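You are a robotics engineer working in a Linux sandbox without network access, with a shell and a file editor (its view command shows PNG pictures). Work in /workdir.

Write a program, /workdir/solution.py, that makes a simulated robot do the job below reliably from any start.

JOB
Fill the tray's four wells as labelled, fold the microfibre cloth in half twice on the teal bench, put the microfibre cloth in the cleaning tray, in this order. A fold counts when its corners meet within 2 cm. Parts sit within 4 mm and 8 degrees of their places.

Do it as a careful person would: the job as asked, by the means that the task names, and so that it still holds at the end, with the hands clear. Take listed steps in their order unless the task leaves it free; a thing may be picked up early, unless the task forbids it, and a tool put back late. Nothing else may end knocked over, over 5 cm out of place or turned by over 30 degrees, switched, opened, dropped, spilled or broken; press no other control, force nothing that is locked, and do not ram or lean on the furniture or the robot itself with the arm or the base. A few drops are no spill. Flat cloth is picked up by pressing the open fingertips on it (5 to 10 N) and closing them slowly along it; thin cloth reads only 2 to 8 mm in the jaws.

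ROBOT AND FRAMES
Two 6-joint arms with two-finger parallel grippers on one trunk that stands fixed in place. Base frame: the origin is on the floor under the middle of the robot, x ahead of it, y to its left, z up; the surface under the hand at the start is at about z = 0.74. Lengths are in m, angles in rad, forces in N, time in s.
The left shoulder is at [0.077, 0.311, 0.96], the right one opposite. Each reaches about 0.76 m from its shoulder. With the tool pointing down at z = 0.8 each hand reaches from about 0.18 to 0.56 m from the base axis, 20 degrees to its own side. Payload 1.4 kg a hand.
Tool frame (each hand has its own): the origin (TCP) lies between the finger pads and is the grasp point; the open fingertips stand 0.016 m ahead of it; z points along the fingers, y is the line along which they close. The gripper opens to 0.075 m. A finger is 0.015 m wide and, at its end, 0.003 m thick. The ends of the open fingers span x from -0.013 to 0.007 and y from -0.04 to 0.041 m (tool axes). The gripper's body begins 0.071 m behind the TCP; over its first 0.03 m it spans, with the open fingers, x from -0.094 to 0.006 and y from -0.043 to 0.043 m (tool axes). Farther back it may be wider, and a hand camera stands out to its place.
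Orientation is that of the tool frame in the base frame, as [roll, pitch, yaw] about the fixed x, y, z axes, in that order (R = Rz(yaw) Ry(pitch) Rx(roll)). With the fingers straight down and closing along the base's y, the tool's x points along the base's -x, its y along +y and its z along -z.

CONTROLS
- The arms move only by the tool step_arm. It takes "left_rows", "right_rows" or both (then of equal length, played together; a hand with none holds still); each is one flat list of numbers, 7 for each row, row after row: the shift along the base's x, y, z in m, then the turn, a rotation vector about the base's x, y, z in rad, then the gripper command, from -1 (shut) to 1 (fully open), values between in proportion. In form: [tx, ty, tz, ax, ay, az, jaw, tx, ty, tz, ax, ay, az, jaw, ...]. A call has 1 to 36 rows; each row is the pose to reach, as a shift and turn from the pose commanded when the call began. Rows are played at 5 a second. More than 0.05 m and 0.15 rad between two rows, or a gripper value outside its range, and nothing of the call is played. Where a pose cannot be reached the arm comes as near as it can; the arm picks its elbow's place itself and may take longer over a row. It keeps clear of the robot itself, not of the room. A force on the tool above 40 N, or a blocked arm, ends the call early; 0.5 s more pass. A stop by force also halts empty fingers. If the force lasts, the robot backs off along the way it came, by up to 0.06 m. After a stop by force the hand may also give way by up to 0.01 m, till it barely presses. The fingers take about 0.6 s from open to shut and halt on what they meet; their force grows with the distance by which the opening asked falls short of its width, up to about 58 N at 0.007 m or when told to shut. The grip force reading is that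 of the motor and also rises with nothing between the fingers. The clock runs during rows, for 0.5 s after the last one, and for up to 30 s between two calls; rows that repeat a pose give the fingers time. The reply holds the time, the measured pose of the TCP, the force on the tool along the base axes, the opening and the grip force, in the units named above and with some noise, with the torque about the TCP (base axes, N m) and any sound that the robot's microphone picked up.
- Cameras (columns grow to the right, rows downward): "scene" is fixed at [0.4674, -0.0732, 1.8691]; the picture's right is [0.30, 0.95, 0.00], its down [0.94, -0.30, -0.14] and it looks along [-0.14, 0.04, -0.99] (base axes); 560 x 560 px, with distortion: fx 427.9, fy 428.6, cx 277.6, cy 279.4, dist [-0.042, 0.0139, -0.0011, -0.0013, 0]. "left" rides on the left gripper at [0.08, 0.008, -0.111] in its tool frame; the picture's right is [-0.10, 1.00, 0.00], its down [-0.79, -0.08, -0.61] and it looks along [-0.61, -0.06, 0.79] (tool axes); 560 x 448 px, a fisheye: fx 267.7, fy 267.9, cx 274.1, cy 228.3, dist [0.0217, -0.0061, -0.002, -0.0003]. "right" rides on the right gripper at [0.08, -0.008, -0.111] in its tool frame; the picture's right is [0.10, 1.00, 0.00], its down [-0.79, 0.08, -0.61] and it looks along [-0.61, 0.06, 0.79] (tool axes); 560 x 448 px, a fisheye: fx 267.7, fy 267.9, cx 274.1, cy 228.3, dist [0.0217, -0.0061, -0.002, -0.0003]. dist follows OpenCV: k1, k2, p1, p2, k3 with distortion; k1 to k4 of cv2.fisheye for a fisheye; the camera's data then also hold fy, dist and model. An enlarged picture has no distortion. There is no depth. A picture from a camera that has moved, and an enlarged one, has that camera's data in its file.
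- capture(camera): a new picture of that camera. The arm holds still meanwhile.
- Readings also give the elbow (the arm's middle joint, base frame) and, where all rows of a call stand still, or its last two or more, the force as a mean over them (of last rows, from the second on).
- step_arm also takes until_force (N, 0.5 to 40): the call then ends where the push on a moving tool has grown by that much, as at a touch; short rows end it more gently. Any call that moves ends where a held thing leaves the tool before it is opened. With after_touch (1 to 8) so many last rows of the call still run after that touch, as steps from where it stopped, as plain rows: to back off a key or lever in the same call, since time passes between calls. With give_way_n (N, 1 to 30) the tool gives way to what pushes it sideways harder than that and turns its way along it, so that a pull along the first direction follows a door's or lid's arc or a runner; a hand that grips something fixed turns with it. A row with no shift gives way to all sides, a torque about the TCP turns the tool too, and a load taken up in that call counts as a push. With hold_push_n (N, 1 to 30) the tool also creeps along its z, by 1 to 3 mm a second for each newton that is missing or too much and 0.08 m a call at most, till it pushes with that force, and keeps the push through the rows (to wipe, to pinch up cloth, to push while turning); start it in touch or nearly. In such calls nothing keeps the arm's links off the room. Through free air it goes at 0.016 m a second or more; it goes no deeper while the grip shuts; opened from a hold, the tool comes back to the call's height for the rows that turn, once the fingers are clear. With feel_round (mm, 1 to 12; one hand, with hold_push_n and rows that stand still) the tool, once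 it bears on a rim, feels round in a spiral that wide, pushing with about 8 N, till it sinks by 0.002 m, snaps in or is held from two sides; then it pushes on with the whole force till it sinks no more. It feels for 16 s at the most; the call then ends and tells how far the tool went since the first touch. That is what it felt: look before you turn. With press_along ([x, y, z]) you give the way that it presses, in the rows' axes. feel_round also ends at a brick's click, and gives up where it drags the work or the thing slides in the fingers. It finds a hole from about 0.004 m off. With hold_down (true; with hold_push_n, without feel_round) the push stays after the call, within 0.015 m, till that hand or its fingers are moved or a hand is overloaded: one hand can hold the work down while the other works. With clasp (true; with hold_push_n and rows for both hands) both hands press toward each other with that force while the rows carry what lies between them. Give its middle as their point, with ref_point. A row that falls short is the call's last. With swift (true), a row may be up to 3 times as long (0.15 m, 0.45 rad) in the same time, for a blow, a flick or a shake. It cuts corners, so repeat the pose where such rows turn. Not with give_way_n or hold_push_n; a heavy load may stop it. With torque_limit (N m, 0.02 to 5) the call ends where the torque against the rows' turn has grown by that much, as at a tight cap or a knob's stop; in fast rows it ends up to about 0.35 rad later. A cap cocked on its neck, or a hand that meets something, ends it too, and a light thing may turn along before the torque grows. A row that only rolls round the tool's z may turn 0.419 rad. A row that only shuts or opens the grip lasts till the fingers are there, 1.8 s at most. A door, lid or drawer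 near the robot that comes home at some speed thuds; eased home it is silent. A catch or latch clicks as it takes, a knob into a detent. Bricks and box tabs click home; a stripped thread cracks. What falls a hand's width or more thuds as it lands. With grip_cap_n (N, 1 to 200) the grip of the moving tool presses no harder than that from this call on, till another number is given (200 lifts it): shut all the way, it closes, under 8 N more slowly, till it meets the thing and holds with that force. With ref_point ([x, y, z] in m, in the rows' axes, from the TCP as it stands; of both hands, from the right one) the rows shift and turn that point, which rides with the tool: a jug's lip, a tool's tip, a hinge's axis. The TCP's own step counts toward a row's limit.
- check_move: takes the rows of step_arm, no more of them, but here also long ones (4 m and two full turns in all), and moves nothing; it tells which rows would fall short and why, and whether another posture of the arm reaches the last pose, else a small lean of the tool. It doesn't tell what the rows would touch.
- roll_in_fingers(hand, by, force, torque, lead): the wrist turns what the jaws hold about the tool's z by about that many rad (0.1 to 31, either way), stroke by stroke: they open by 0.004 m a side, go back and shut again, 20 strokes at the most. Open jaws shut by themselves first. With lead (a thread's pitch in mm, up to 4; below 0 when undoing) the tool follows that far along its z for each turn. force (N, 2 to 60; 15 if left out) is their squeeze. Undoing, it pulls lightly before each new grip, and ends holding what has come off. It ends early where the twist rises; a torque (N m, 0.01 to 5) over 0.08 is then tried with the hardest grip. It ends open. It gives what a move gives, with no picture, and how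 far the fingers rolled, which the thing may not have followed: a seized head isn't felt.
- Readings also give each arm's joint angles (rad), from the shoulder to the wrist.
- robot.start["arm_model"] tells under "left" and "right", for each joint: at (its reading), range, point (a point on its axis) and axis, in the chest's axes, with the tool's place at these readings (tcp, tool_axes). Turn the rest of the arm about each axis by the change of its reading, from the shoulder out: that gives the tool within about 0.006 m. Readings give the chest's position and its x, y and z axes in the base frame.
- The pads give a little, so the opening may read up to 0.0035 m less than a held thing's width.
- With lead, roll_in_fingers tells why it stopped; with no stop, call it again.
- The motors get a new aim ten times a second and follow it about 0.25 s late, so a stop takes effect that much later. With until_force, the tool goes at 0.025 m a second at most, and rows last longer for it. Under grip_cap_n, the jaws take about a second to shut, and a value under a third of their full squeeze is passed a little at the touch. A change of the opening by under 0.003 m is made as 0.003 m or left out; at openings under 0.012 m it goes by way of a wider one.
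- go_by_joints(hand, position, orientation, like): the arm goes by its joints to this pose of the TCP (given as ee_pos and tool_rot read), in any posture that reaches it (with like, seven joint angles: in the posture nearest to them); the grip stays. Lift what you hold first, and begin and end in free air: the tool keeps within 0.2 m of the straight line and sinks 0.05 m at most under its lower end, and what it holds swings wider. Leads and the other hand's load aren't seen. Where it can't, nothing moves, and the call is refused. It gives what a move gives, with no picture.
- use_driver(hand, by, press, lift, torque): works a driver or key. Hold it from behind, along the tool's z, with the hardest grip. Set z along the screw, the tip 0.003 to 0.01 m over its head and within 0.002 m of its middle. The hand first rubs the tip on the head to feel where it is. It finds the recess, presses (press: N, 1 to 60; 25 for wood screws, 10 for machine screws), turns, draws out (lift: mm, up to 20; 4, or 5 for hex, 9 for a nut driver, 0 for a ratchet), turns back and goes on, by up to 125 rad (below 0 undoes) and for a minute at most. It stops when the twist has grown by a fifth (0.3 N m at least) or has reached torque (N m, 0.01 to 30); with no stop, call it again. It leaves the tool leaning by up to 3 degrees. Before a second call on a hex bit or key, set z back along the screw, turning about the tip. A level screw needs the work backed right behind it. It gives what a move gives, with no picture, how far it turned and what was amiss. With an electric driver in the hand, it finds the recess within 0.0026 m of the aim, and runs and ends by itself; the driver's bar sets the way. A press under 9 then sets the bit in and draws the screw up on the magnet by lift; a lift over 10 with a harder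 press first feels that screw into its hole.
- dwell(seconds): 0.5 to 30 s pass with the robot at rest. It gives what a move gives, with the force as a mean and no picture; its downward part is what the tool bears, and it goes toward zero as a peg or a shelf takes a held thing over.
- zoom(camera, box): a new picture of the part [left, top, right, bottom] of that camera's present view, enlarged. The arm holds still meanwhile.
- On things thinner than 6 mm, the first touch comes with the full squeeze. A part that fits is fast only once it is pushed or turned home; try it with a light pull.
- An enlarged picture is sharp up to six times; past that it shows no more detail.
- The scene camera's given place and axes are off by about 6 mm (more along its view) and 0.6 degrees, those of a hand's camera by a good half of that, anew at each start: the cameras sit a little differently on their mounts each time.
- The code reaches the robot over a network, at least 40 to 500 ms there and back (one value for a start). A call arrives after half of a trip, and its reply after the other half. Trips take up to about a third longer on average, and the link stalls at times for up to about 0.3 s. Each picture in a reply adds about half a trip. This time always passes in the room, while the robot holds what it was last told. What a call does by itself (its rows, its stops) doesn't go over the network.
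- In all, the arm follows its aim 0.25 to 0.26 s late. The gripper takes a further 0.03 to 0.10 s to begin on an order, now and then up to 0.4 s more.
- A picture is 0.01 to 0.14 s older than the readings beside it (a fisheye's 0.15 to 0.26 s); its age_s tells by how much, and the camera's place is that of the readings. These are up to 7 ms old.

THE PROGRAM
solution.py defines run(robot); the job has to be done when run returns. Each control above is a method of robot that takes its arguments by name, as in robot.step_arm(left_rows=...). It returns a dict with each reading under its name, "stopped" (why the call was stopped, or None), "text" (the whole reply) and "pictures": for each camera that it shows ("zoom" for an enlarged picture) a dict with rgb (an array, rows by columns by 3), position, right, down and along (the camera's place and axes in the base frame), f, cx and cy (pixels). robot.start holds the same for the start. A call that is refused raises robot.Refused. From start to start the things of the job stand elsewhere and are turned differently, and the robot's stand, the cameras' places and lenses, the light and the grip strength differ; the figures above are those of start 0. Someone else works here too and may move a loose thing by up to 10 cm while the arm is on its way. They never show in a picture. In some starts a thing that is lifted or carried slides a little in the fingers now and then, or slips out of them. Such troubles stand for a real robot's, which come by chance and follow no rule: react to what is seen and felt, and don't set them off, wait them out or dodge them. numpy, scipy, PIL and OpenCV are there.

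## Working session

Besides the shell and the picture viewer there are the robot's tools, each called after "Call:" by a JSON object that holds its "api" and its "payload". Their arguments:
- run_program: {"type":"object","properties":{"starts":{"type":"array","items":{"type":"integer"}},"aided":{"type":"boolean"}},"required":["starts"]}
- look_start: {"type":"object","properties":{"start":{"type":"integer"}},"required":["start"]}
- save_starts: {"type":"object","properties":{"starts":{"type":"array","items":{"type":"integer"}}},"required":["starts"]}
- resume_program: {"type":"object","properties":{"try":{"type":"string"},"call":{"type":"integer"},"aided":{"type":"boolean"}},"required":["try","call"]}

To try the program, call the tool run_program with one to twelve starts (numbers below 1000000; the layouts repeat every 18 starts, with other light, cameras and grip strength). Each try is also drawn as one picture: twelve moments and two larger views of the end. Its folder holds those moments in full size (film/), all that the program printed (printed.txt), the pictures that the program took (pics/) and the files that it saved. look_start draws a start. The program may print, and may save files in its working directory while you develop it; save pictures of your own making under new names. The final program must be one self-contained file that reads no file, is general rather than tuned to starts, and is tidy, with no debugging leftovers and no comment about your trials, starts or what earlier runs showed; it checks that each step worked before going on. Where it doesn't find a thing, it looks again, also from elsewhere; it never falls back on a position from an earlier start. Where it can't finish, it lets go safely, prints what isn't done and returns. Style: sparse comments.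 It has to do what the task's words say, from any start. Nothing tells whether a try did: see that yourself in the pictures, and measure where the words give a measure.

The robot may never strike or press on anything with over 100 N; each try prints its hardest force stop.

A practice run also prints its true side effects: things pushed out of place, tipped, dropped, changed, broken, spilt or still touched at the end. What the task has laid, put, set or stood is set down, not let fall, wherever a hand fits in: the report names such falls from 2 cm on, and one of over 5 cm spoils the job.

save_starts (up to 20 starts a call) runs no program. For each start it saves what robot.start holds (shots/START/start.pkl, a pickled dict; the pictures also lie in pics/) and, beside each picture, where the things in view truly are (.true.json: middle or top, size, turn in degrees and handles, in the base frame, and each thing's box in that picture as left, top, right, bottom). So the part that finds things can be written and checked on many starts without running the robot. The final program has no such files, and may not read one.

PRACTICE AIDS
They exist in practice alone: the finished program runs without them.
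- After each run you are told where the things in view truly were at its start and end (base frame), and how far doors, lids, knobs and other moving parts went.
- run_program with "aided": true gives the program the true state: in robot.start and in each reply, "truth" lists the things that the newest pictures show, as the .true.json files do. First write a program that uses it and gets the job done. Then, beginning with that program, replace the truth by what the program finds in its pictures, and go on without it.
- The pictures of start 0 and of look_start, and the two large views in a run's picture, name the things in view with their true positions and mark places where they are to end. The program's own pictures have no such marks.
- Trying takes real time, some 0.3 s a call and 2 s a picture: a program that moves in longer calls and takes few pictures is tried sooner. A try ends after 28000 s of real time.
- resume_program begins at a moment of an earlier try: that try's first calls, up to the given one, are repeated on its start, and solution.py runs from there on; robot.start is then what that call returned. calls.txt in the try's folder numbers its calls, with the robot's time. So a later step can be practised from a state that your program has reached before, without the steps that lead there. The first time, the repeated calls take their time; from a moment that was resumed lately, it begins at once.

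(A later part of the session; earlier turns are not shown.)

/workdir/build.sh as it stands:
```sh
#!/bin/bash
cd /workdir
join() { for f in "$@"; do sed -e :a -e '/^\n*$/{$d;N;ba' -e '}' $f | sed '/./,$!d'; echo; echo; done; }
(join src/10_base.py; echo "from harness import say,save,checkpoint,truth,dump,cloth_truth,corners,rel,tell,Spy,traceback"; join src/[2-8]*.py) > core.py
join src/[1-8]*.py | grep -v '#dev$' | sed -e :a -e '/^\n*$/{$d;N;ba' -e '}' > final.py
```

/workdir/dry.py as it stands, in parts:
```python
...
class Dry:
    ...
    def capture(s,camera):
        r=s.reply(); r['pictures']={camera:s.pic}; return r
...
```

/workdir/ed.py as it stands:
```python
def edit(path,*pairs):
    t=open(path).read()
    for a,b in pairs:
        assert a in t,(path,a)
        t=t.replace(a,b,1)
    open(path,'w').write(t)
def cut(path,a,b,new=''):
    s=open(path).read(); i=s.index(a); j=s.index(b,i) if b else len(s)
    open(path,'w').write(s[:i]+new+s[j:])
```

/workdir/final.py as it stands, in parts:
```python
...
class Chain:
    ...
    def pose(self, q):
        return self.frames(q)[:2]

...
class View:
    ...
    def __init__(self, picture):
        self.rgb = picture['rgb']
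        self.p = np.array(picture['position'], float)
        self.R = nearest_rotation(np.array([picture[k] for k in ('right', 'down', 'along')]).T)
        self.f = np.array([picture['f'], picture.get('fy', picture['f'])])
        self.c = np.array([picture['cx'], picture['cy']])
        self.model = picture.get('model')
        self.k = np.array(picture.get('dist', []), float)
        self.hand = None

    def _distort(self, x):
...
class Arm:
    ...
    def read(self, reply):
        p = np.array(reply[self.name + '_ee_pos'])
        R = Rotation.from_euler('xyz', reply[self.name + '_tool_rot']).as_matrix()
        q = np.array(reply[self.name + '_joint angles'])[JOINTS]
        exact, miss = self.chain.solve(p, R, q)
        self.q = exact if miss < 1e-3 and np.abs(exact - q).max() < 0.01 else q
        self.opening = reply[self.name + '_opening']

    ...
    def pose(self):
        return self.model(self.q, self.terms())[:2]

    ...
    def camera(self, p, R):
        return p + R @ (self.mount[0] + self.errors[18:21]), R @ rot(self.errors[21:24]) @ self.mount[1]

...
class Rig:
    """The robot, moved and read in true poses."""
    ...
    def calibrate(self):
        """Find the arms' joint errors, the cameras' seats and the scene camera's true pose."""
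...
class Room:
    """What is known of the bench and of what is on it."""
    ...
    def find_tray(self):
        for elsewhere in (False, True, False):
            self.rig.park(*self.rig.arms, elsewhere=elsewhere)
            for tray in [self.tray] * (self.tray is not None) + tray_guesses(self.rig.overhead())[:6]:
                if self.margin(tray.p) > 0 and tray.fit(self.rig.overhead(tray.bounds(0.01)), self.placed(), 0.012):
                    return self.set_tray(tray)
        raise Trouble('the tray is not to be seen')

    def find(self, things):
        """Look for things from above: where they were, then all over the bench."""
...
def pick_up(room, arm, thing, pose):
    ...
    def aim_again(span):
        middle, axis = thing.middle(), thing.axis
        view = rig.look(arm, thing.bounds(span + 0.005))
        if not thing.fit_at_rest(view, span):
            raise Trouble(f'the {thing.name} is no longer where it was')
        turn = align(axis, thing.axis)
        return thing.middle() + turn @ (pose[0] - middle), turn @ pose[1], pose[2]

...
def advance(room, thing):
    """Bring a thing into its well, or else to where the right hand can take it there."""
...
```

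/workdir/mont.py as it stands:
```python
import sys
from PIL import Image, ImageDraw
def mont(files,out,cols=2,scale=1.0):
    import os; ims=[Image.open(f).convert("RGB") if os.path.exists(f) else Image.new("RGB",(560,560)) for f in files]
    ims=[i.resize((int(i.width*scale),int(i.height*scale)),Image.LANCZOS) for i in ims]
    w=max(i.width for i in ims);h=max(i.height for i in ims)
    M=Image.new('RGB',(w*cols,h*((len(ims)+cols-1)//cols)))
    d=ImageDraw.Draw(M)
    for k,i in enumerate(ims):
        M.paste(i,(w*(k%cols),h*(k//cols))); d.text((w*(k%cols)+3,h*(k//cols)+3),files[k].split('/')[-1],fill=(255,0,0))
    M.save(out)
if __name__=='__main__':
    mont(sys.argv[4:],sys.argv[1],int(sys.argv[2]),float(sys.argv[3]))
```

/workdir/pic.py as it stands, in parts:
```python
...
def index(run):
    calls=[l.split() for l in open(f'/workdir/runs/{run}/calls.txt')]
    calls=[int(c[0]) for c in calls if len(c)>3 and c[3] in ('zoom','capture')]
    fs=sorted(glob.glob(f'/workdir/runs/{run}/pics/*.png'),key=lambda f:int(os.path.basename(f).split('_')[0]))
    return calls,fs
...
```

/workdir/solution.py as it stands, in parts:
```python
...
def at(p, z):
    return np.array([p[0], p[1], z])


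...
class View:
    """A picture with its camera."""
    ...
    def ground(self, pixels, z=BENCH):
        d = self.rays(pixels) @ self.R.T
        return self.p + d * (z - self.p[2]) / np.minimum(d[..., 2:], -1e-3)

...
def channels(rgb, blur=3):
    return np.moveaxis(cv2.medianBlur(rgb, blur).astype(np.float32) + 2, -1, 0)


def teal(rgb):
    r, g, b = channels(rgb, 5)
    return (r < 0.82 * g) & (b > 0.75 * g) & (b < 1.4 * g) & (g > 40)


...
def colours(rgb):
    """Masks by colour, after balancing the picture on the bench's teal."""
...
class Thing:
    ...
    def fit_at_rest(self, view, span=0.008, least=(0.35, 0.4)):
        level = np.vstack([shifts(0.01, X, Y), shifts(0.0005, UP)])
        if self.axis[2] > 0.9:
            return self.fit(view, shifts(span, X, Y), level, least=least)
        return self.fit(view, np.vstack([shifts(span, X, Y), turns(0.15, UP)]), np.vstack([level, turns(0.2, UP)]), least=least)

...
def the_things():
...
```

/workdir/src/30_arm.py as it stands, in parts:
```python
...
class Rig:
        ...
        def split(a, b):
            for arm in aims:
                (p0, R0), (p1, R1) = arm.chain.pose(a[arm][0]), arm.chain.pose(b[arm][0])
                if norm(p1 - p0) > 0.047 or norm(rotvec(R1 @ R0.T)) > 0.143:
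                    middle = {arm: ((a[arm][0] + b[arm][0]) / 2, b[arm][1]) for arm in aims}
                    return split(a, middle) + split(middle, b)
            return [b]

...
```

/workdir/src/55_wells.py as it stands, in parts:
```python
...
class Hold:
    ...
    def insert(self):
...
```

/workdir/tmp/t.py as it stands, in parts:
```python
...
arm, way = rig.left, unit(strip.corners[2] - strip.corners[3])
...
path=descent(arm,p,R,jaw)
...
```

View /workdir/runs/176_start460/film.png

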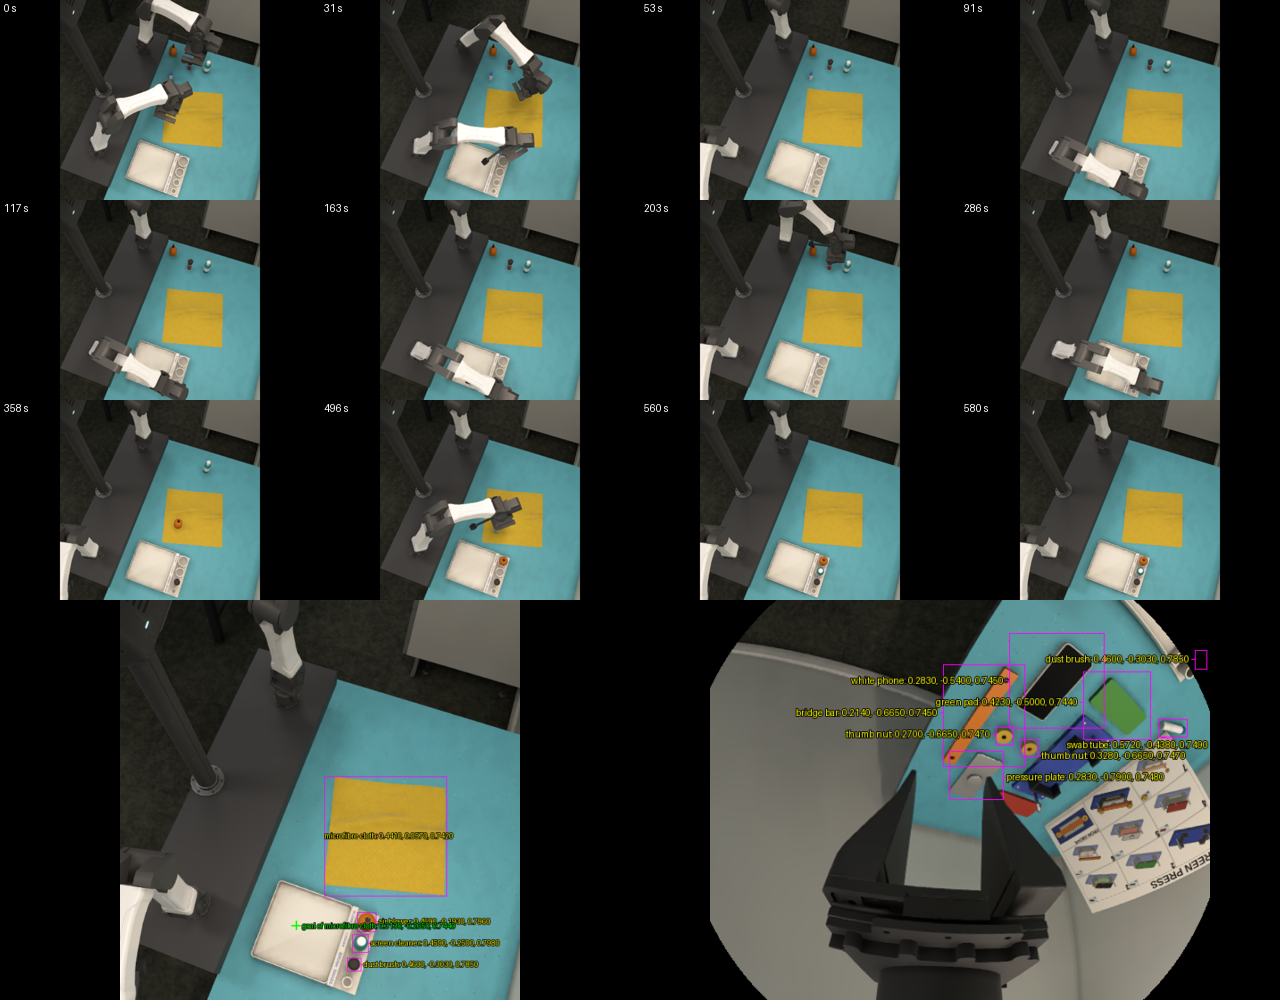

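View /workdir/runs/176_start461/film.png

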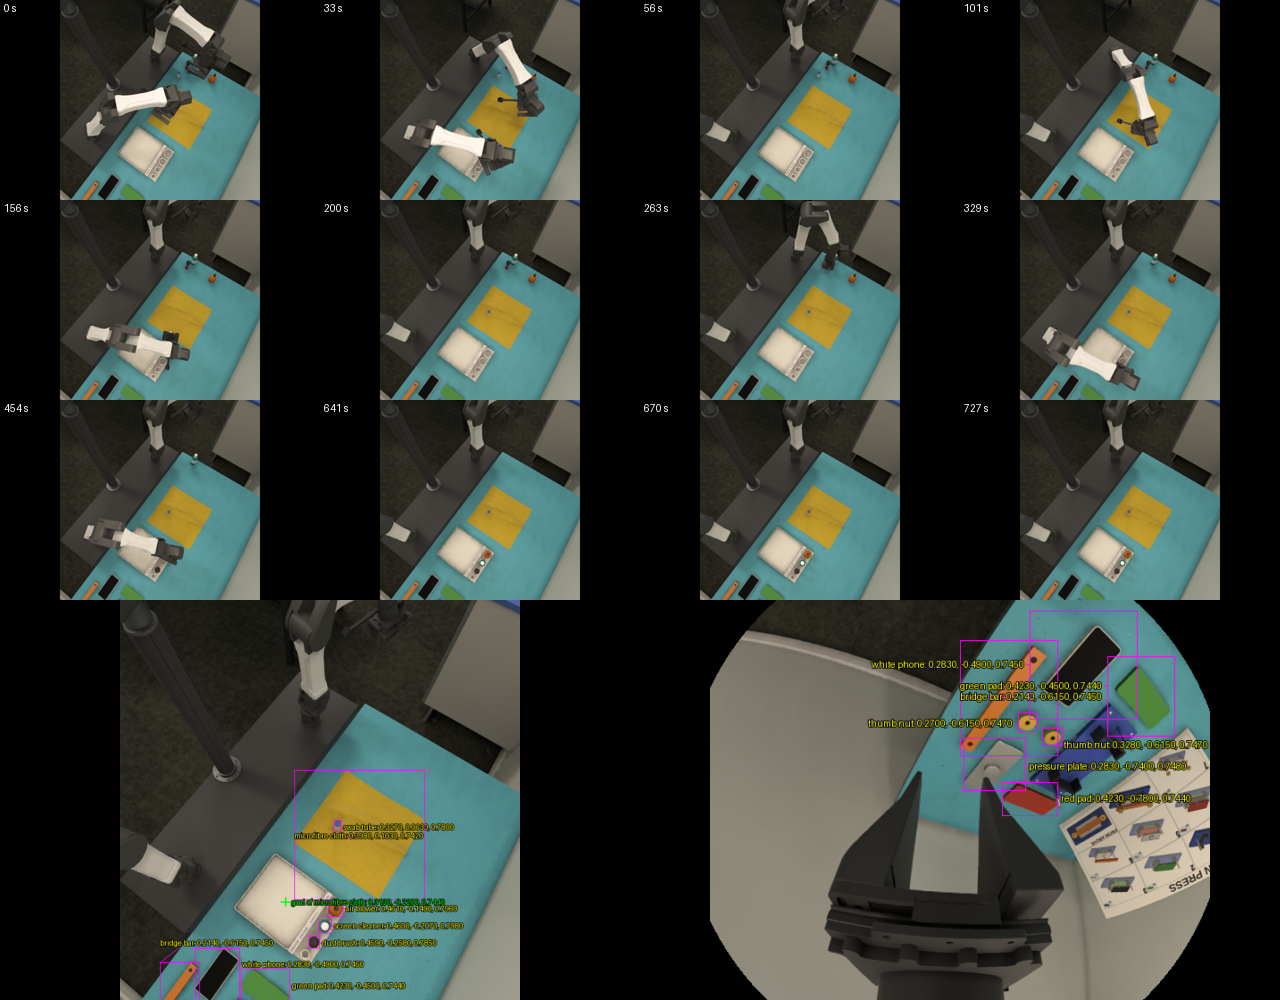

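```bash
cd /workdir && python mont.py tmp/m.png 5 0.55 runs/176_start461/pics/{097,100,111,132,124}_zoom.png runs/176_start460/pics/{048,059,062,067,071,079,083,114,122}_zoom.png runs/176_start461/pics/131_right.png; cat > tmp/tc.py <<'E'
import sys,json,numpy as np,copy,glob
sys.path.insert(0,'.')
from PIL import Image
import solution as S
def load(f):
    d=json.load(open(f+'.json')); d['rgb']=np.array(Image.open(f+'.png').convert('RGB')); return S.View(d)
for f in ['097','100','132']:
    v=load('runs/176_start461/pics/%s_zoom'%f); t=S.the_things()[0]
    for d in ([0,0],[.004,0],[-.004,0],[0,.004],[0,-.004]):
        t.foot,t.axis=np.array([0.327+d[0],0.063+d[1],0.74]),S.UP
        t.fit_at_rest(v,0.009,least=(0,-1)); print(f,d,np.round(t.quality,2),np.round(t.foot,4))
    m=S.colours(v.rgb); print(S.teal(v.rgb).mean(),{k:round(x.mean(),3) for k,x in m.items()})
E
python tmp/tc.py; sed -n 185,202p src/55_wells.py; grep -n "" runs/176_start461/calls.txt | sed -n '108,135p' | cut -c1-90
```

```text
097 [0, 0] [0. 0.] [0.327 0.063 0.74 ]
097 [0.004, 0] [0. 0.] [0.331 0.063 0.74 ]
097 [-0.004, 0] [0. 0.] [0.323 0.063 0.74 ]
097 [0, 0.004] [0. 0.] [0.327 0.067 0.74 ]
097 [0, -0.004] [0. 0.] [0.327 0.059 0.74 ]
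0.3789764030612245 {'orange': np.float64(0.0), 'red': np.float64(0.0), 'blue': np.float64(0.045), 'white': np.float64(0.192), 'black': np.float64(0.009), 'green': np.float64(0.002)}
100 [0, 0] [ 0.   -0.02] [0.327 0.063 0.74 ]
100 [0.004, 0] [ 0. -0.] [0.331 0.063 0.74 ]
100 [-0.004, 0] [0. 0.] [0.323 0.063 0.74 ]
100 [0, 0.004] [ 0.   -0.02] [0.327 0.067 0.74 ]
100 [0, -0.004] [ 0. -0.] [0.327 0.059 0.74 ]
0.21256058673469388 {'orange': np.float64(0.0), 'red': np.float64(0.0), 'blue': np.float64(0.058), 'white': np.float64(0.35), 'black': np.float64(0.081), 'green': np.float64(0.0)}
132 [0, 0] [0.33 0.  ] [0.325  0.0615 0.74  ]
132 [0.004, 0] [0.27 0.  ] [0.3261 0.0629 0.7401]
132 [-0.004, 0] [0.26 0.  ] [0.3242 0.0606 0.7398]
132 [0, 0.004] [ 0.26 -0.  ] [0.3279 0.065  0.74  ]
132 [0, -0.004] [0.31 0.  ] [0.3236 0.0596 0.7399]
0.0003667091836734694 {'orange': np.float64(0.001), 'red': np.float64(0.0), 'blue': np.float64(0.039), 'white': np.float64(0.014), 'black': np.float64(0.017), 'green': np.float64(0.0)}
        self.rig.settle({arm: goal}, 0.002, 2)
        self.press(at(arm.pose()[0] + R @ self.foot, foot[2] - 0.001), R, -1.5 * UP)
        self.release()

    def put_back(self, spot):
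        """Set the thing down where it came from, or else on what lies under it."""
        self.follow()
        try:
            if self.room.tray.distance(self.thing.foot) < 0.012:
                self.carry(line(self.arm.state(), self.near(at(self.thing.foot, BENCH + 0.045), self.arm.pose()[1]), 0.006))
            for standing in (True, False):
                way = self.way(self.arm.state(), spot, standing)
                if way:
                    self.carry(way[1])
                    return self.set_down(spot, standing, look=False)
            self.set_down(at(self.thing.foot, BENCH + Tray.FLOOR), self.thing.axis[2] > 0.7, look=False)
        except Trouble:
            self.release()
108:108 219.3 s step_arm
109:109 221.4 s step_arm
110:110 222.9 s step_arm
111:111 230.3 s step_arm
112:112 230.8 s capture
113:113 231.5 s zoom
114:114 232.4 s zoom
115:115 233.1 s zoom
116:116 233.8 s zoom
117:117 234.6 s zoom
118:118 235.8 s zoom
119:119 241.0 s check_move
120:120 247.2 s step_arm
121:121 247.6 s capture
122:122 248.2 s zoom
123:123 250.7 s step_arm
124:124 251.2 s zoom
125:125 252.9 s step_arm
126:126 255.5 s step_arm
127:127 256.8 s step_arm
128:128 258.2 s step_arm
129:129 259.7 s step_arm
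130:130 263.0 s step_arm
131:131 270.4 s step_arm
132:132 271.0 s zoom
133:133 273.1 s step_arm
134:134 274.5 s step_arm
135:135 275.9 s step_arm
```

View /workdir/tmp/m.png

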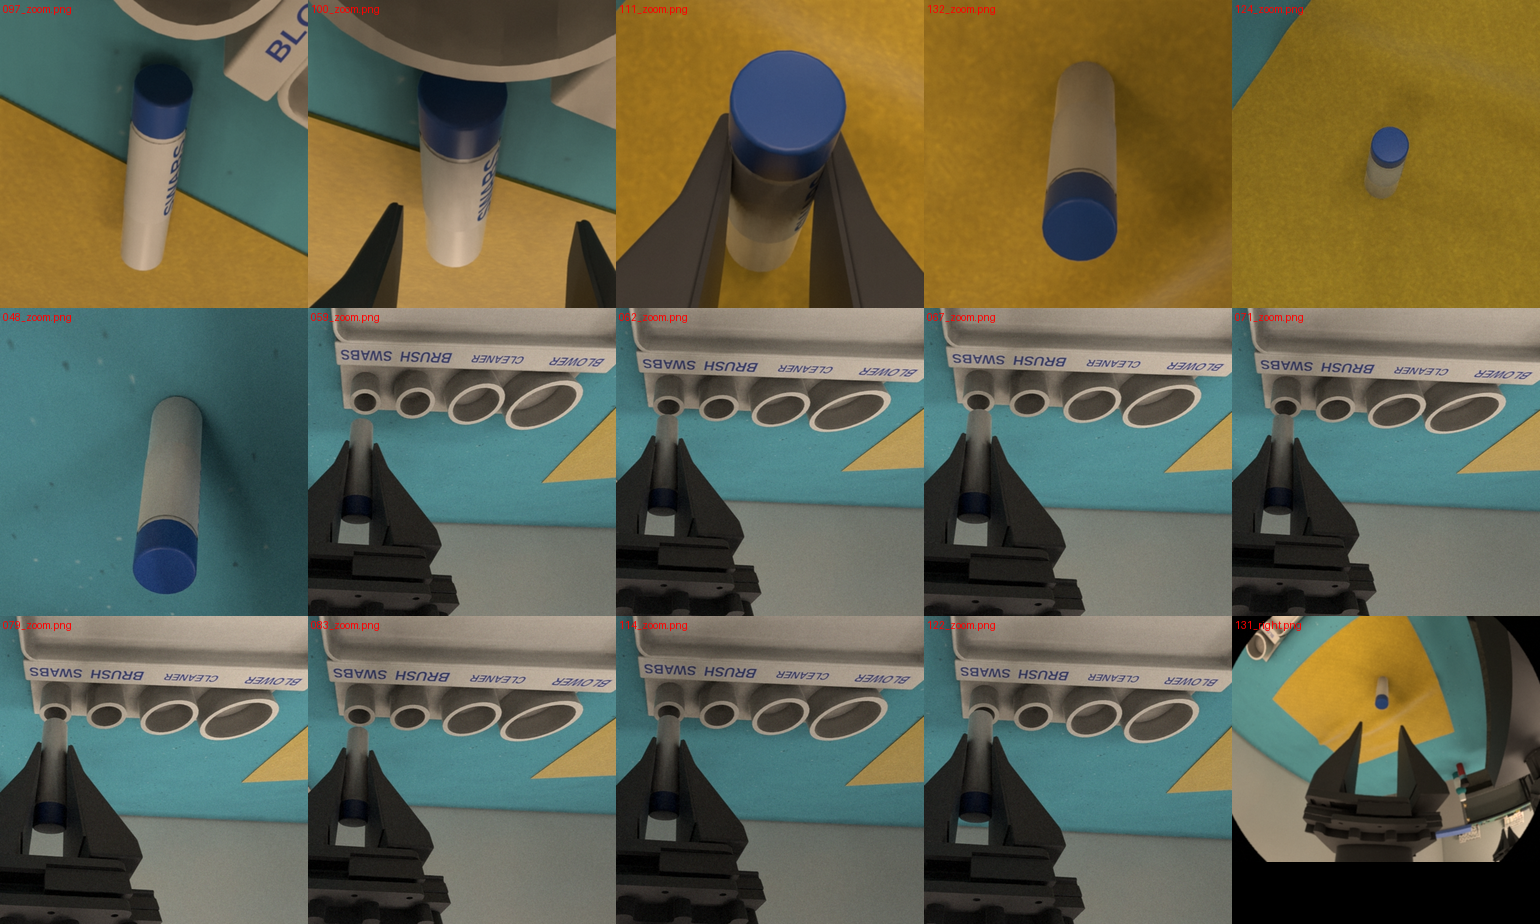

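```bash
cd /workdir && cat > tmp/tc.py <<'E'
import sys,json,numpy as np,copy,glob
sys.path.insert(0,'.')
from PIL import Image
import solution as S
def load(f):
    d=json.load(open(f+'.json')); d['rgb']=np.array(Image.open(f+'.png').convert('RGB')); return S.View(d)
fs=sorted(glob.glob('runs/176_start461/pics/*_right.png'))
for f in fs:
    n=int(f.split('/')[-1][:3])
    if n<131: continue
    try: v=load('runs/176_start461/pics/%03d_zoom'%(n+1))
    except Exception: continue
    if S.teal(v.rgb).mean()>0.02: continue
    t=S.the_things()[0]
    m=S.colours(v.rgb)
    if m['blue'].mean()<0.01: continue
    c=v.ground(np.argwhere(m['blue']).mean(0)[::-1],S.BENCH+0.076)
    t.foot,t.axis=S.at(c,S.BENCH),S.UP
    t.fit_at_rest(v,0.009,least=(0,-1)); print(n+1,np.round(t.quality,2),np.round(t.foot,4))
    t.foot=t.foot+[0.03,0,0]; t.fit_at_rest(v,0.009,least=(0,-1)); print('   moved away',np.round(t.quality,2))
E
python tmp/tc.py; sed -n '98,122p' runs/176_start460/calls.txt | cut -c1-60 | tr '\n' ';'; echo; sed -n '70,108p' runs/176_start461/calls.txt | cut -c1-60 | tr '\n' ';'; grep -n "def look" -A22 src/30_arm.py
```

```text
132 [0.33 0.32] [0.3261 0.0914 0.7402]
   moved away [ 0.33 -0.02]
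341 [0.36 0.33] [0.3253 0.0906 0.7402]
   moved away [ 0.35 -0.09]
355 [0.42 0.18] [0.3207 0.085  0.7401]
   moved away [ 0.4  -0.03]
366 [0.41 0.37] [0.3256 0.0914 0.7402]
   moved away [ 0.32 -0.02]
377 [0.4  0.16] [0.3207 0.0845 0.74  ]
   moved away [ 0.36 -0.05]
98 148.8 s step_arm;99 150.5 s step_arm;100 150.6 s zoom;101 153.7 s step_arm;102 154.7 s step_arm;103 155.8 s step_arm;104 157.9 s step_arm;105 159.2 s step_arm;106 161.4 s step_arm;107 163.1 s step_arm;108 165.3 s step_arm;109 167.0 s step_arm;110 171.3 s step_arm;111 171.4 s capture;112 171.7 s zoom;113 172.3 s zoom;114 172.6 s zoom;115 172.8 s zoom;116 173.2 s zoom;117 173.5 s zoom;118 173.9 s zoom;119 175.1 s zoom;120 176.3 s zoom;121 177.3 s zoom;122 178.4 s zoom;
70 130.0 s zoom;71 131.6 s zoom;72 133.1 s zoom;73 139.9 s zoom;74 142.7 s check_move;75 147.4 s step_arm;76 152.1 s step_arm;77 152.5 s capture;78 153.2 s zoom;79 156.3 s step_arm;80 156.7 s zoom;81 158.5 s step_arm;82 159.8 s step_arm;83 162.0 s step_arm;84 163.3 s step_arm;85 164.7 s step_arm;86 166.1 s step_arm;87 169.2 s step_arm;88 177.8 s step_arm;89 178.3 s zoom;90 181.4 s step_arm;91 183.7 s step_arm;92 185.3 s step_arm;93 186.9 s step_arm;94 189.0 s step_arm;95 192.0 s step_arm;96 193.8 s step_arm;97 199.9 s step_arm;98 200.4 s capture;99 201.2 s zoom;100 202.2 s zoom;101 202.9 s zoom;102 203.8 s zoom;103 204.5 s zoom;104 208.6 s check_move;105 215.9 s step_arm;106 216.4 s capture;107 217.1 s zoom;108 219.3 s step_arm;333:    def look(self, arm, points=None, learn=True):
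334-        """A hand camera's picture, whole (which can also refine the arm's model) or round some points."""
335-        if points is None:
336-            view = View(self.robot.capture(camera=arm.name)['pictures'][arm.name])
337-        else:
338-            box = arm.view_from(*arm.pose()).box(points)
339-            view = View(self.robot.zoom(camera=arm.name, box=box)['pictures']['zoom'])
340-        view.p, view.R = arm.camera(*arm.pose())
341-        if points is None and learn:
342-            spread = (0.004, 0.015) if len(arm.fixes) > 2 else (0.006, 0.06)
343-            found = self.map.locate(view, arm.pose()[0], *spread)
344-            if found:
345-                arm.fixes.append(dict(q=arm.q, terms=arm.terms(), pose=found[0], C=found[1], follows=found[2],
346-                                      pivot=arm.pose()[0]))
347-                del arm.fixes[14:-30]
348-                self.fit([arm])
349-                view.p, view.R = arm.camera(*arm.pose())
350-        view.hand = (*arm.pose(), arm.opening)
351-        return view
352-
353-    def fit(self, arms):
354-        """Fit the arms' errors to their fixes; until calibrated, the scene camera's pose too."""
355-        size = len(ERROR_MEAN)
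```

```bash
cd /workdir && cp solution.py final_176.py && cp -r src src_bak176 && grep -n "colours(" src/*.py && grep -n "def overhead" -A14 src/30_arm.py && grep -n "class Rig" -A14 src/30_arm.py && cat > tmp/td.py <<'E'
import sys,json,numpy as np,copy,glob
sys.path.insert(0,'.')
from PIL import Image
import solution as S
def load(f):
    d=json.load(open(f+'.json')); d['rgb']=np.array(Image.open(f+'.png').convert('RGB')); return S.View(d)
for n in (131,340,354,365,376):
    w=load('runs/176_start461/pics/%03d_right'%n); v=load('runs/176_start461/pics/%03d_zoom'%(n+1))
    gains=np.array([70,125,140])/np.percentile(S.channels(w.rgb)[:,S.teal(w.rgb)],60,axis=1)
    t=S.the_things()[0]
    c=v.ground(np.argwhere(S.colours(v.rgb)['blue']).mean(0)[::-1],S.BENCH+0.076)
    out=[]
    for g in (np.ones(3),gains):
        u=copy.copy(v); u.rgb=np.clip(v.rgb*g,0,255).astype(np.uint8)
        for dz in (0,0.005,-0.005):
            t.foot,t.axis=S.at(v.ground(np.argwhere(S.colours(v.rgb)['blue']).mean(0)[::-1],S.BENCH+0.076+dz),S.BENCH+dz),S.UP
            t.fit_at_rest(u,0.009,least=(0,-1)); out.append(np.round(t.quality,2).tolist())
    print(n,np.round(gains,2),out)
E
python tmp/td.py
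```

```text
src/40_fit.py:66:def colours(rgb):
src/45_things.py:34:        masks = colours(view.rgb)
src/45_things.py:50:        masks, shape = colours(view.rgb), self.shape
src/45_things.py:144:    white = cv2.morphologyEx(colours(view.rgb)['white'].astype(np.uint8), cv2.MORPH_CLOSE, np.ones((3, 3), np.uint8))
src/55_wells.py:154:        thing, masks, (p, R), found = self.thing, colours(view.rgb), self.arm.pose(), []
324:    def overhead(self, points=None):
325-        """The scene camera's picture, or the part of it round some points."""
326-        if points is None:
327-            view = View(self.robot.capture(camera='scene')['pictures']['scene'])
328-        else:
329-            view = View(self.robot.zoom(camera='scene', box=self.scene.box(points))['pictures']['zoom'])
330-        view.p, view.R = self.map.p, self.map.R
331-        return view
332-
333-    def look(self, arm, points=None, learn=True):
334-        """A hand camera's picture, whole (which can also refine the arm's model) or round some points."""
335-        if points is None:
336-            view = View(self.robot.capture(camera=arm.name)['pictures'][arm.name])
337-        else:
338-            box = arm.view_from(*arm.pose()).box(points)
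166:class Rig:
167-    """The robot, moved and read in true poses."""
168-
169-    def __init__(self, robot):
170-        self.robot = robot
171-        self.left, self.right = self.arms = [Arm(name, robot.start) for name in ('left', 'right')]
172-        self.scene = View(robot.start['pictures']['scene'])
173-        self.map = SpeckMap(self.scene)
174-        self.calibrated = False
175-
176-    @staticmethod
177-    def _steps(aims):
178-        """Rows of joint aims, split until each is short enough for the robot."""
179-        def split(a, b):
180-            for arm in aims:
131 [0.77 0.87 1.02] [[0.33, 0.32], [0.36, 0.33], [0.29, 0.18], [0.34, 0.83], [0.29, 0.84], [0.31, 0.63]]
340 [0.73 0.82 0.97] [[0.36, 0.33], [0.35, 0.33], [0.29, 0.25], [0.37, 0.81], [0.35, 0.79], [0.3, 0.64]]
354 [0.78 0.87 1.03] [[0.42, 0.18], [0.39, 0.37], [0.34, 0.21], [0.39, 0.82], [0.39, 0.81], [0.34, 0.67]]
365 [0.83 0.94 1.1 ] [[0.41, 0.37], [0.34, 0.33], [0.37, 0.32], [0.41, 0.82], [0.35, 0.81], [0.36, 0.82]]
376 [0.74 0.84 0.99] [[0.4, 0.16], [0.29, 0.35], [0.32, 0.33], [0.41, 0.55], [0.29, 0.82], [0.32, 0.82]]
```

```bash
cd /workdir && grep -n "class Arm" -A12 src/30_arm.py && python - <<'E'
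from ed import *
edit('src/40_fit.py',('''def colours(rgb):
    """Masks by colour, after balancing the picture on the bench's teal."""
    bench = teal(rgb)
    r, g, b = image = channels(rgb)
    if bench.mean() > 0.02:
        r, g, b = image * (np.array([70, 125, 140]) / np.percentile(image[:, bench], 60, axis=1))[:, None, None]
''','''def balance(view):
    """Gains that give the bench its teal; where it does not show, those that the picture came with."""
    bench = teal(view.rgb)
    if bench.mean() <= 0.02:
        return view.gains
    return np.array([70, 125, 140]) / np.percentile(channels(view.rgb)[:, bench], 60, axis=1)


def colours(view):
    """Masks by colour."""
    r, g, b = channels(view.rgb) * balance(view)[:, None, None]
'''))
for f in ('src/45_things.py','src/55_wells.py'):
    s=open(f).read().replace('colours(view.rgb)','colours(view)'); open(f,'w').write(s)
edit('src/20_cam.py',("        self.hand = None\n","        self.hand, self.gains = None, np.ones(3)\n"))
edit('src/30_arm.py',("        self.calibrated = False\n\n    @staticmethod","        self.calibrated = False\n        self.gains = {arm: np.ones(3) for arm in self.arms}\n\n    @staticmethod"),
("""        view.p, view.R = arm.camera(*arm.pose())
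        if points is None and learn:
""","""        view.p, view.R = arm.camera(*arm.pose())
        view.gains = self.gains[arm]
        if points is None:
            self.gains[arm] = balance(view)
        if points is None and learn:
"""))
edit('src/55_wells.py',("        if not thing.fit_at_rest(view, span):\n","        if not (thing.fit_at_rest(view, span) or thing.fit_at_rest(view, span, (0.28, 0.66))):\n"))
E
./build.sh && python -c "import final" && diff final_176.py final.py; cp final.py solution.py; cat >> solution.py <<'E'


def run(robot):
    import pickle
    if 'arm_model' not in robot.start:
        robot.start['arm_model'] = pickle.load(open('/workdir/shots/461/start.pkl', 'rb'))['arm_model']
    rig = Rig(robot)
    rig.calibrate()
    room = Room(rig)
    room.find_tray()
    tube = room.things[0]
    room.find(room.things)
    print(tube.foot, tube.axis)
    try:
        advance(room, tube)
    except Trouble as trouble:
        print('trouble', trouble)
    print('stowed', tube.stowed)
E
```

```text
17:class Arm:
18-    def __init__(self, name, start):
19-        self.name, self.side = name, 1 if name == 'left' else -1
20-        self.chain = Chain(start['arm_model'][name], np.array(start['chest position']))
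21-        self.shoulder = self.chain.points[0]
22-        self.read(start)
23-        middle = self.chain.solve(np.array([0.4, 0.3 * self.side, 0.85]), DOWN, self.q)[0]
24-        self.middle = middle, np.array([np.ones(6), self.chain.load(middle), np.zeros(6)])
25-        self.fixes = []
26-        self.adopt(ERROR_MEAN)
27-        self.aim, self.jaw = self.q.copy(), self.opening
28-        self.friction, self.droop, self.astray = FRICTION, np.zeros(6), False
29-        self.plain = View(start['pictures'][name])
158c158
<         self.hand = None
---
>         self.hand, self.gains = None, np.ones(3)
508a509
>         self.gains = {arm: np.ones(3) for arm in self.arms}
674a676,678
>         view.gains = self.gains[arm]
>         if points is None:
>             self.gains[arm] = balance(view)
881,886c885,895
< def colours(rgb):
<     """Masks by colour, after balancing the picture on the bench's teal."""
<     bench = teal(rgb)
<     r, g, b = image = channels(rgb)
<     if bench.mean() > 0.02:
<         r, g, b = image * (np.array([70, 125, 140]) / np.percentile(image[:, bench], 60, axis=1))[:, None, None]
---
> def balance(view):
>     """Gains that give the bench its teal; where it does not show, those that the picture came with."""
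>     bench = teal(view.rgb)
>     if bench.mean() <= 0.02:
>         return view.gains
>     return np.array([70, 125, 140]) / np.percentile(channels(view.rgb)[:, bench], 60, axis=1)
> 
> 
> def colours(view):
>     """Masks by colour."""
>     r, g, b = channels(view.rgb) * balance(view)[:, None, None]
1007c1016
<         masks = colours(view.rgb)
---
>         masks = colours(view)
1023c1032
<         masks, shape = colours(view.rgb), self.shape
---
>         masks, shape = colours(view), self.shape
1117c1126
<     white = cv2.morphologyEx(colours(view.rgb)['white'].astype(np.uint8), cv2.MORPH_CLOSE, np.ones((3, 3), np.uint8))
---
>     white = cv2.morphologyEx(colours(view)['white'].astype(np.uint8), cv2.MORPH_CLOSE, np.ones((3, 3), np.uint8))
1395c1404
<         thing, masks, (p, R), found = self.thing, colours(view.rgb), self.arm.pose(), []
---
>         thing, masks, (p, R), found = self.thing, colours(view), self.arm.pose(), []
1571c1580
<         if not thing.fit_at_rest(view, span):
---
>         if not (thing.fit_at_rest(view, span) or thing.fit_at_rest(view, span, (0.28, 0.66))):
```

Call:
{"api": "save_starts", "payload": {"starts": [461]}}

```text
shots/461: start.pkl, pics/000_scene.true.json, pics/000_right.true.json, pics/000_left.true.json
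```

```bash
cd /workdir && python - <<'E'
s=open('solution.py').read()
a=s.index("    if 'arm_model' not in robot.start:"); b=s.index("    rig = Rig(robot)\n    rig.calibrate()\n    room = Room(rig)")
s=s[:a]+"""    first = pickle.load(open('/workdir/shots/461/start.pkl', 'rb'))
    pictures = {**first['pictures'], **robot.start['pictures']}
    now = robot.dwell(seconds=0.5)
    robot.start.update({**first, **now, 'arm_model': first['arm_model'], 'pictures': pictures})
"""+s[b:]
open('solution.py','w').write(s)
E
tail -22 solution.py; python -c "import solution"; grep -n "def calibrate" -A32 src/30_arm.py
```

```text
    with contextlib.suppress(Trouble):
        rig.park(*rig.arms)


def run(robot):
    import pickle
    first = pickle.load(open('/workdir/shots/461/start.pkl', 'rb'))
    pictures = {**first['pictures'], **robot.start['pictures']}
    now = robot.dwell(seconds=0.5)
    robot.start.update({**first, **now, 'arm_model': first['arm_model'], 'pictures': pictures})
    rig = Rig(robot)
    rig.calibrate()
    room = Room(rig)
    room.find_tray()
    tube = room.things[0]
    room.find(room.things)
    print(tube.foot, tube.axis)
    try:
        advance(room, tube)
    except Trouble as trouble:
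        print('trouble', trouble)
    print('stowed', tube.stowed)
451:    def calibrate(self):
452-        """Find the arms' joint errors, the cameras' seats and the scene camera's true pose."""
453-        self.park(*self.arms)
454-        self.survey()
455-        seats = {arm: [] for arm in self.arms}
456-        stations = [(0.40, 0.33, 0.93, -0.5, 0.25), (0.55, 0.27, 0.92, 0.1, 0.55), (0.47, 0.15, 0.91, 0.5, 0.35),
457-                    (0.44, 0.17, 0.90, -0.9, 0.15), (0.34, 0.19, 0.91, 0.0, 0.05), (0.50, 0.20, 0.90, -0.2, 0.35),
458-                    (0.48, 0.28, 0.91, -0.7, 0.35), (0.38, 0.22, 0.92, 0.3, 0.2)]
459-        for n, (x, y, z, yaw, tilt) in enumerate(stations):
460-            if n >= 5 and all(len(arm.fixes) >= 4 and len(seats[arm]) >= 2 for arm in self.arms):
461-                break
462-            self.swing({arm: (np.array([x, y * arm.side, z]), tool(yaw * arm.side, tilt), OPEN) for arm in self.arms})
463-            if n == 0:
464-                self.feel_friction()
465-            for arm in self.arms:
466-                self.look(arm)
467-                if len(seats[arm]) < 3:
468-                    p, R = arm.pose()
469-                    seat = finger_shift(self.look(arm, p + np.array([[0, 0.052, TIP], [0, -0.052, TIP]]) @ R.T), arm.mount)
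470-                    if seat is not None:
471-                        seats[arm].append(seat)
472-        for arm in self.arms:
473-            if len(arm.fixes) < 3:
474-                raise Trouble(f'the {arm.name} camera does not find the bench')
475-            if seats[arm]:
476-                seat = np.median(seats[arm], axis=0)
477-                arm.mount = arm.mount[0] + seat[:3], rot(seat[3:]) @ arm.mount[1]
478-        scene = self.fit(self.arms)
479-        self.map.place(*moved(self.map.p, self.map.R, scene, self.map.p))
480-        self.scene.p, self.scene.R = self.map.p, self.map.R
481-        for arm in self.arms:
482-            for fix in arm.fixes:
483-                fix['pose'] = moved(*fix['pose'], fix['follows'] @ scene, fix['pivot'])
```

Call:
{"api": "resume_program", "payload": {"try": "176_start461", "call": 98}}

```text
start 461: the program crashed; ended at 264 s after 50 calls; force stops 0; side effects: none; picture: runs/178_start461/film.png
truly, at the start (base frame, m): air blower middle [0.444, 0.444, 0.792], turned -100.0 degrees; screen cleaner middle [0.265, 0.491, 0.794], turned -112.0 degrees; dust brush middle [0.248, 0.429, 0.781], turned -83.0 degrees; swab tube middle [0.235, 0.329, 0.779], turned -120.0 degrees; microfibre cloth middle [0.398, 0.103, 0.742], its own corners [[0.239, 0.259, 0.741], [0.239, -0.054, 0.741], [0.558, -0.049, 0.741], [0.554, 0.256, 0.741]], 96% lying open; teal bench top [0.498, -0.225, 0.74], turned -90.0 degrees; tray top [0.313, -0.215, 0.744], turned -90.0 degrees; cleaning tray middle [0.35, -0.215, 0.754], turned -90.0 degrees
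truly, at the end (base frame, m): air blower middle [0.444, 0.444, 0.792], turned -100.0 degrees; screen cleaner middle [0.265, 0.491, 0.794], turned -112.0 degrees; dust brush middle [0.248, 0.429, 0.781], turned -83.0 degrees; swab tube middle [0.327, 0.063, 0.78], turned 116.0 degrees; microfibre cloth middle [0.398, 0.103, 0.742], its own corners [[0.239, 0.259, 0.741], [0.239, -0.054, 0.741], [0.558, -0.049, 0.741], [0.554, 0.256, 0.741]], 96% lying open; teal bench top [0.498, -0.225, 0.74], turned -90.0 degrees; tray top [0.313, -0.215, 0.744], turned -90.0 degrees; cleaning tray middle [0.35, -0.215, 0.754], turned -90.0 degrees; green pad middle [0.423, -0.45, 0.744], turned 0.0 degrees; white phone middle [0.283, -0.49, 0.745], turned -90.0 degrees; thumb nut middle [0.328, -0.615, 0.747], turned 0.0 degrees; thumb nut middle [0.27, -0.615, 0.747], turned 0.0 degrees
Traceback (most recent call last):
  File "solution.py", line 2443, in run
    rig.calibrate()
    ~~~~~~~~~~~~~^^
  File "solution.py", line 807, in calibrate
    raise Trouble(f'the {arm.name} camera does not find the bench')
<run_path>.Trouble: the left camera does not find the bench
```

```bash
cd /workdir && sed -n 29,34p src/30_arm.py && python - <<'E'
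s=open('solution.py').read()
s=s.replace("""    pictures = {**first['pictures'], **robot.start['pictures']}
""","""    pictures = {name: robot.capture(camera=name)['pictures'][name] for name in ('scene', 'left', 'right')}
""")
open('solution.py','w').write(s)
E
python -c "import solution"
```

```text
        self.plain = View(start['pictures'][name])
        p, R = self.chain.pose(self.q)
        self.mount = R.T @ (self.plain.p - p), R.T @ self.plain.R

    def read(self, reply):
        p = np.array(reply[self.name + '_ee_pos'])
```

Call:
{"api": "resume_program", "payload": {"try": "176_start461", "call": 98}}

```text
start 461: the program ran to its end; ended at 328 s after 73 calls; force stops 0; side effects: none; picture: runs/179_start461/film.png
truly, at the start (base frame, m): air blower middle [0.444, 0.444, 0.792], turned -100.0 degrees; screen cleaner middle [0.265, 0.491, 0.794], turned -112.0 degrees; dust brush middle [0.248, 0.429, 0.781], turned -83.0 degrees; swab tube middle [0.235, 0.329, 0.779], turned -120.0 degrees; microfibre cloth middle [0.398, 0.103, 0.742], its own corners [[0.239, 0.259, 0.741], [0.239, -0.054, 0.741], [0.558, -0.049, 0.741], [0.554, 0.256, 0.741]], 96% lying open; teal bench top [0.498, -0.225, 0.74], turned -90.0 degrees; tray top [0.313, -0.215, 0.744], turned -90.0 degrees; cleaning tray middle [0.35, -0.215, 0.754], turned -90.0 degrees
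truly, at the end (base frame, m): air blower middle [0.444, 0.444, 0.792], turned -100.0 degrees; screen cleaner middle [0.265, 0.491, 0.794], turned -112.0 degrees; dust brush middle [0.248, 0.429, 0.781], turned -83.0 degrees; swab tube middle [0.459, -0.295, 0.783], turned 57.0 degrees; microfibre cloth middle [0.398, 0.103, 0.742], its own corners [[0.239, 0.259, 0.741], [0.239, -0.054, 0.741], [0.558, -0.049, 0.741], [0.554, 0.256, 0.741]], 96% lying open; teal bench top [0.498, -0.225, 0.74], turned -90.0 degrees; tray top [0.313, -0.215, 0.744], turned -90.0 degrees; cleaning tray middle [0.35, -0.215, 0.754], turned -90.0 degrees; green pad middle [0.423, -0.45, 0.744], turned 0.0 degrees; white phone middle [0.283, -0.49, 0.745], turned -90.0 degrees; thumb nut middle [0.328, -0.615, 0.747], turned 0.0 degrees; leaflet middle [0.667, -0.615, 0.873], turned -90.0 degrees; bridge bar middle [0.214, -0.615, 0.745], turned -90.0 degrees
[0.32739266 0.06298559 0.7400298 ] [0. 0. 1.]
stowed True
```

```bash
cd /workdir && cp solution.py tmp/wrapper.py && cp final.py solution.py
```

```text
(no output)
```

```bash
cd /workdir && cmp final.py solution.py && python -c "import solution; print(solution.run)" && grep -c "^def run" solution.py; grep -n "pickle\|#dev\|say(\|truth\|dump(\| open(" solution.py; python tmp/lint.py | grep -v unread | tail -2; tail -22 solution.py; python mont.py tmp/m.png 4 0.7 $(ls runs/176_start473/pics/*_zoom.png | tail -12 | sed -n '1p;3p;6p;8p') $(ls runs/176_start476/pics/*_zoom.png | tail -12 | sed -n '1p;3p;6p;8p')
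```

```text
<function run at 0x7f64559f22a0>
1
attr WALL
2433 139 []
    if missing:
        raise Trouble('not seen in its well: ' + ', '.join(missing))


def run(robot):
    steps = [(fill_wells, 'filling the wells'), (fold_once, 'the first fold'), (fold_again, 'the second fold'),
             (stow_cloth, 'putting the cloth in the tray'), (check_wells, 'the last check of the wells')]
    rig = Rig(robot)
    try:
        rig.calibrate()
        room = Room(rig)
        room.find_tray()
        while steps:
            steps[0][0](room)
            del steps[0]
        print(f'Not done as asked: {"; ".join(room.flaws)}.' if room.flaws else 'All steps are carried out.')
    except Exception as trouble:
        print(f'Stopped: {trouble}. Not done: {", ".join(name for _, name in steps)}.')
        with contextlib.suppress(Trouble):
            let_down(rig)
    with contextlib.suppress(Trouble):
        rig.park(*rig.arms)
```

View /workdir/tmp/m.png

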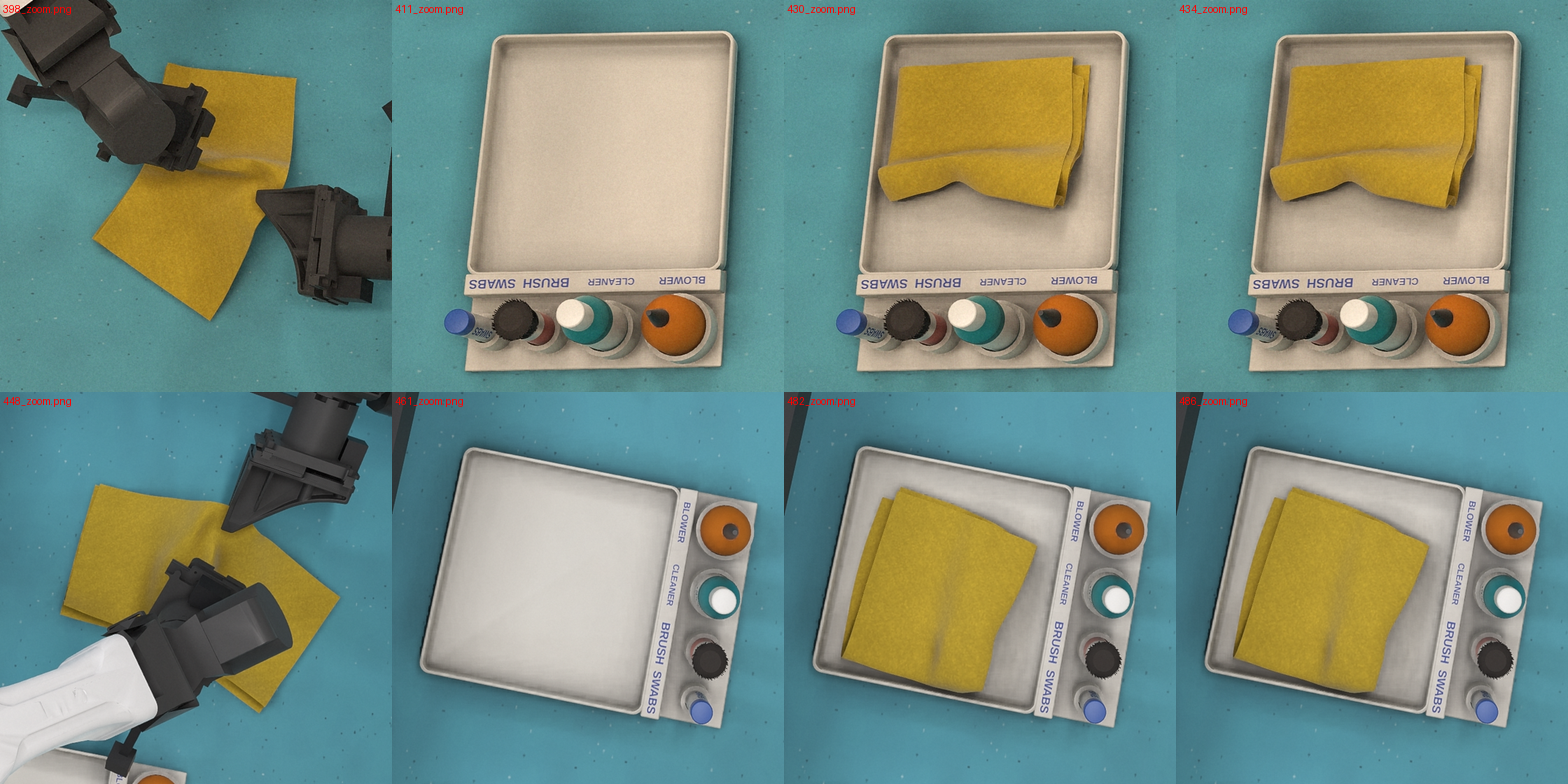

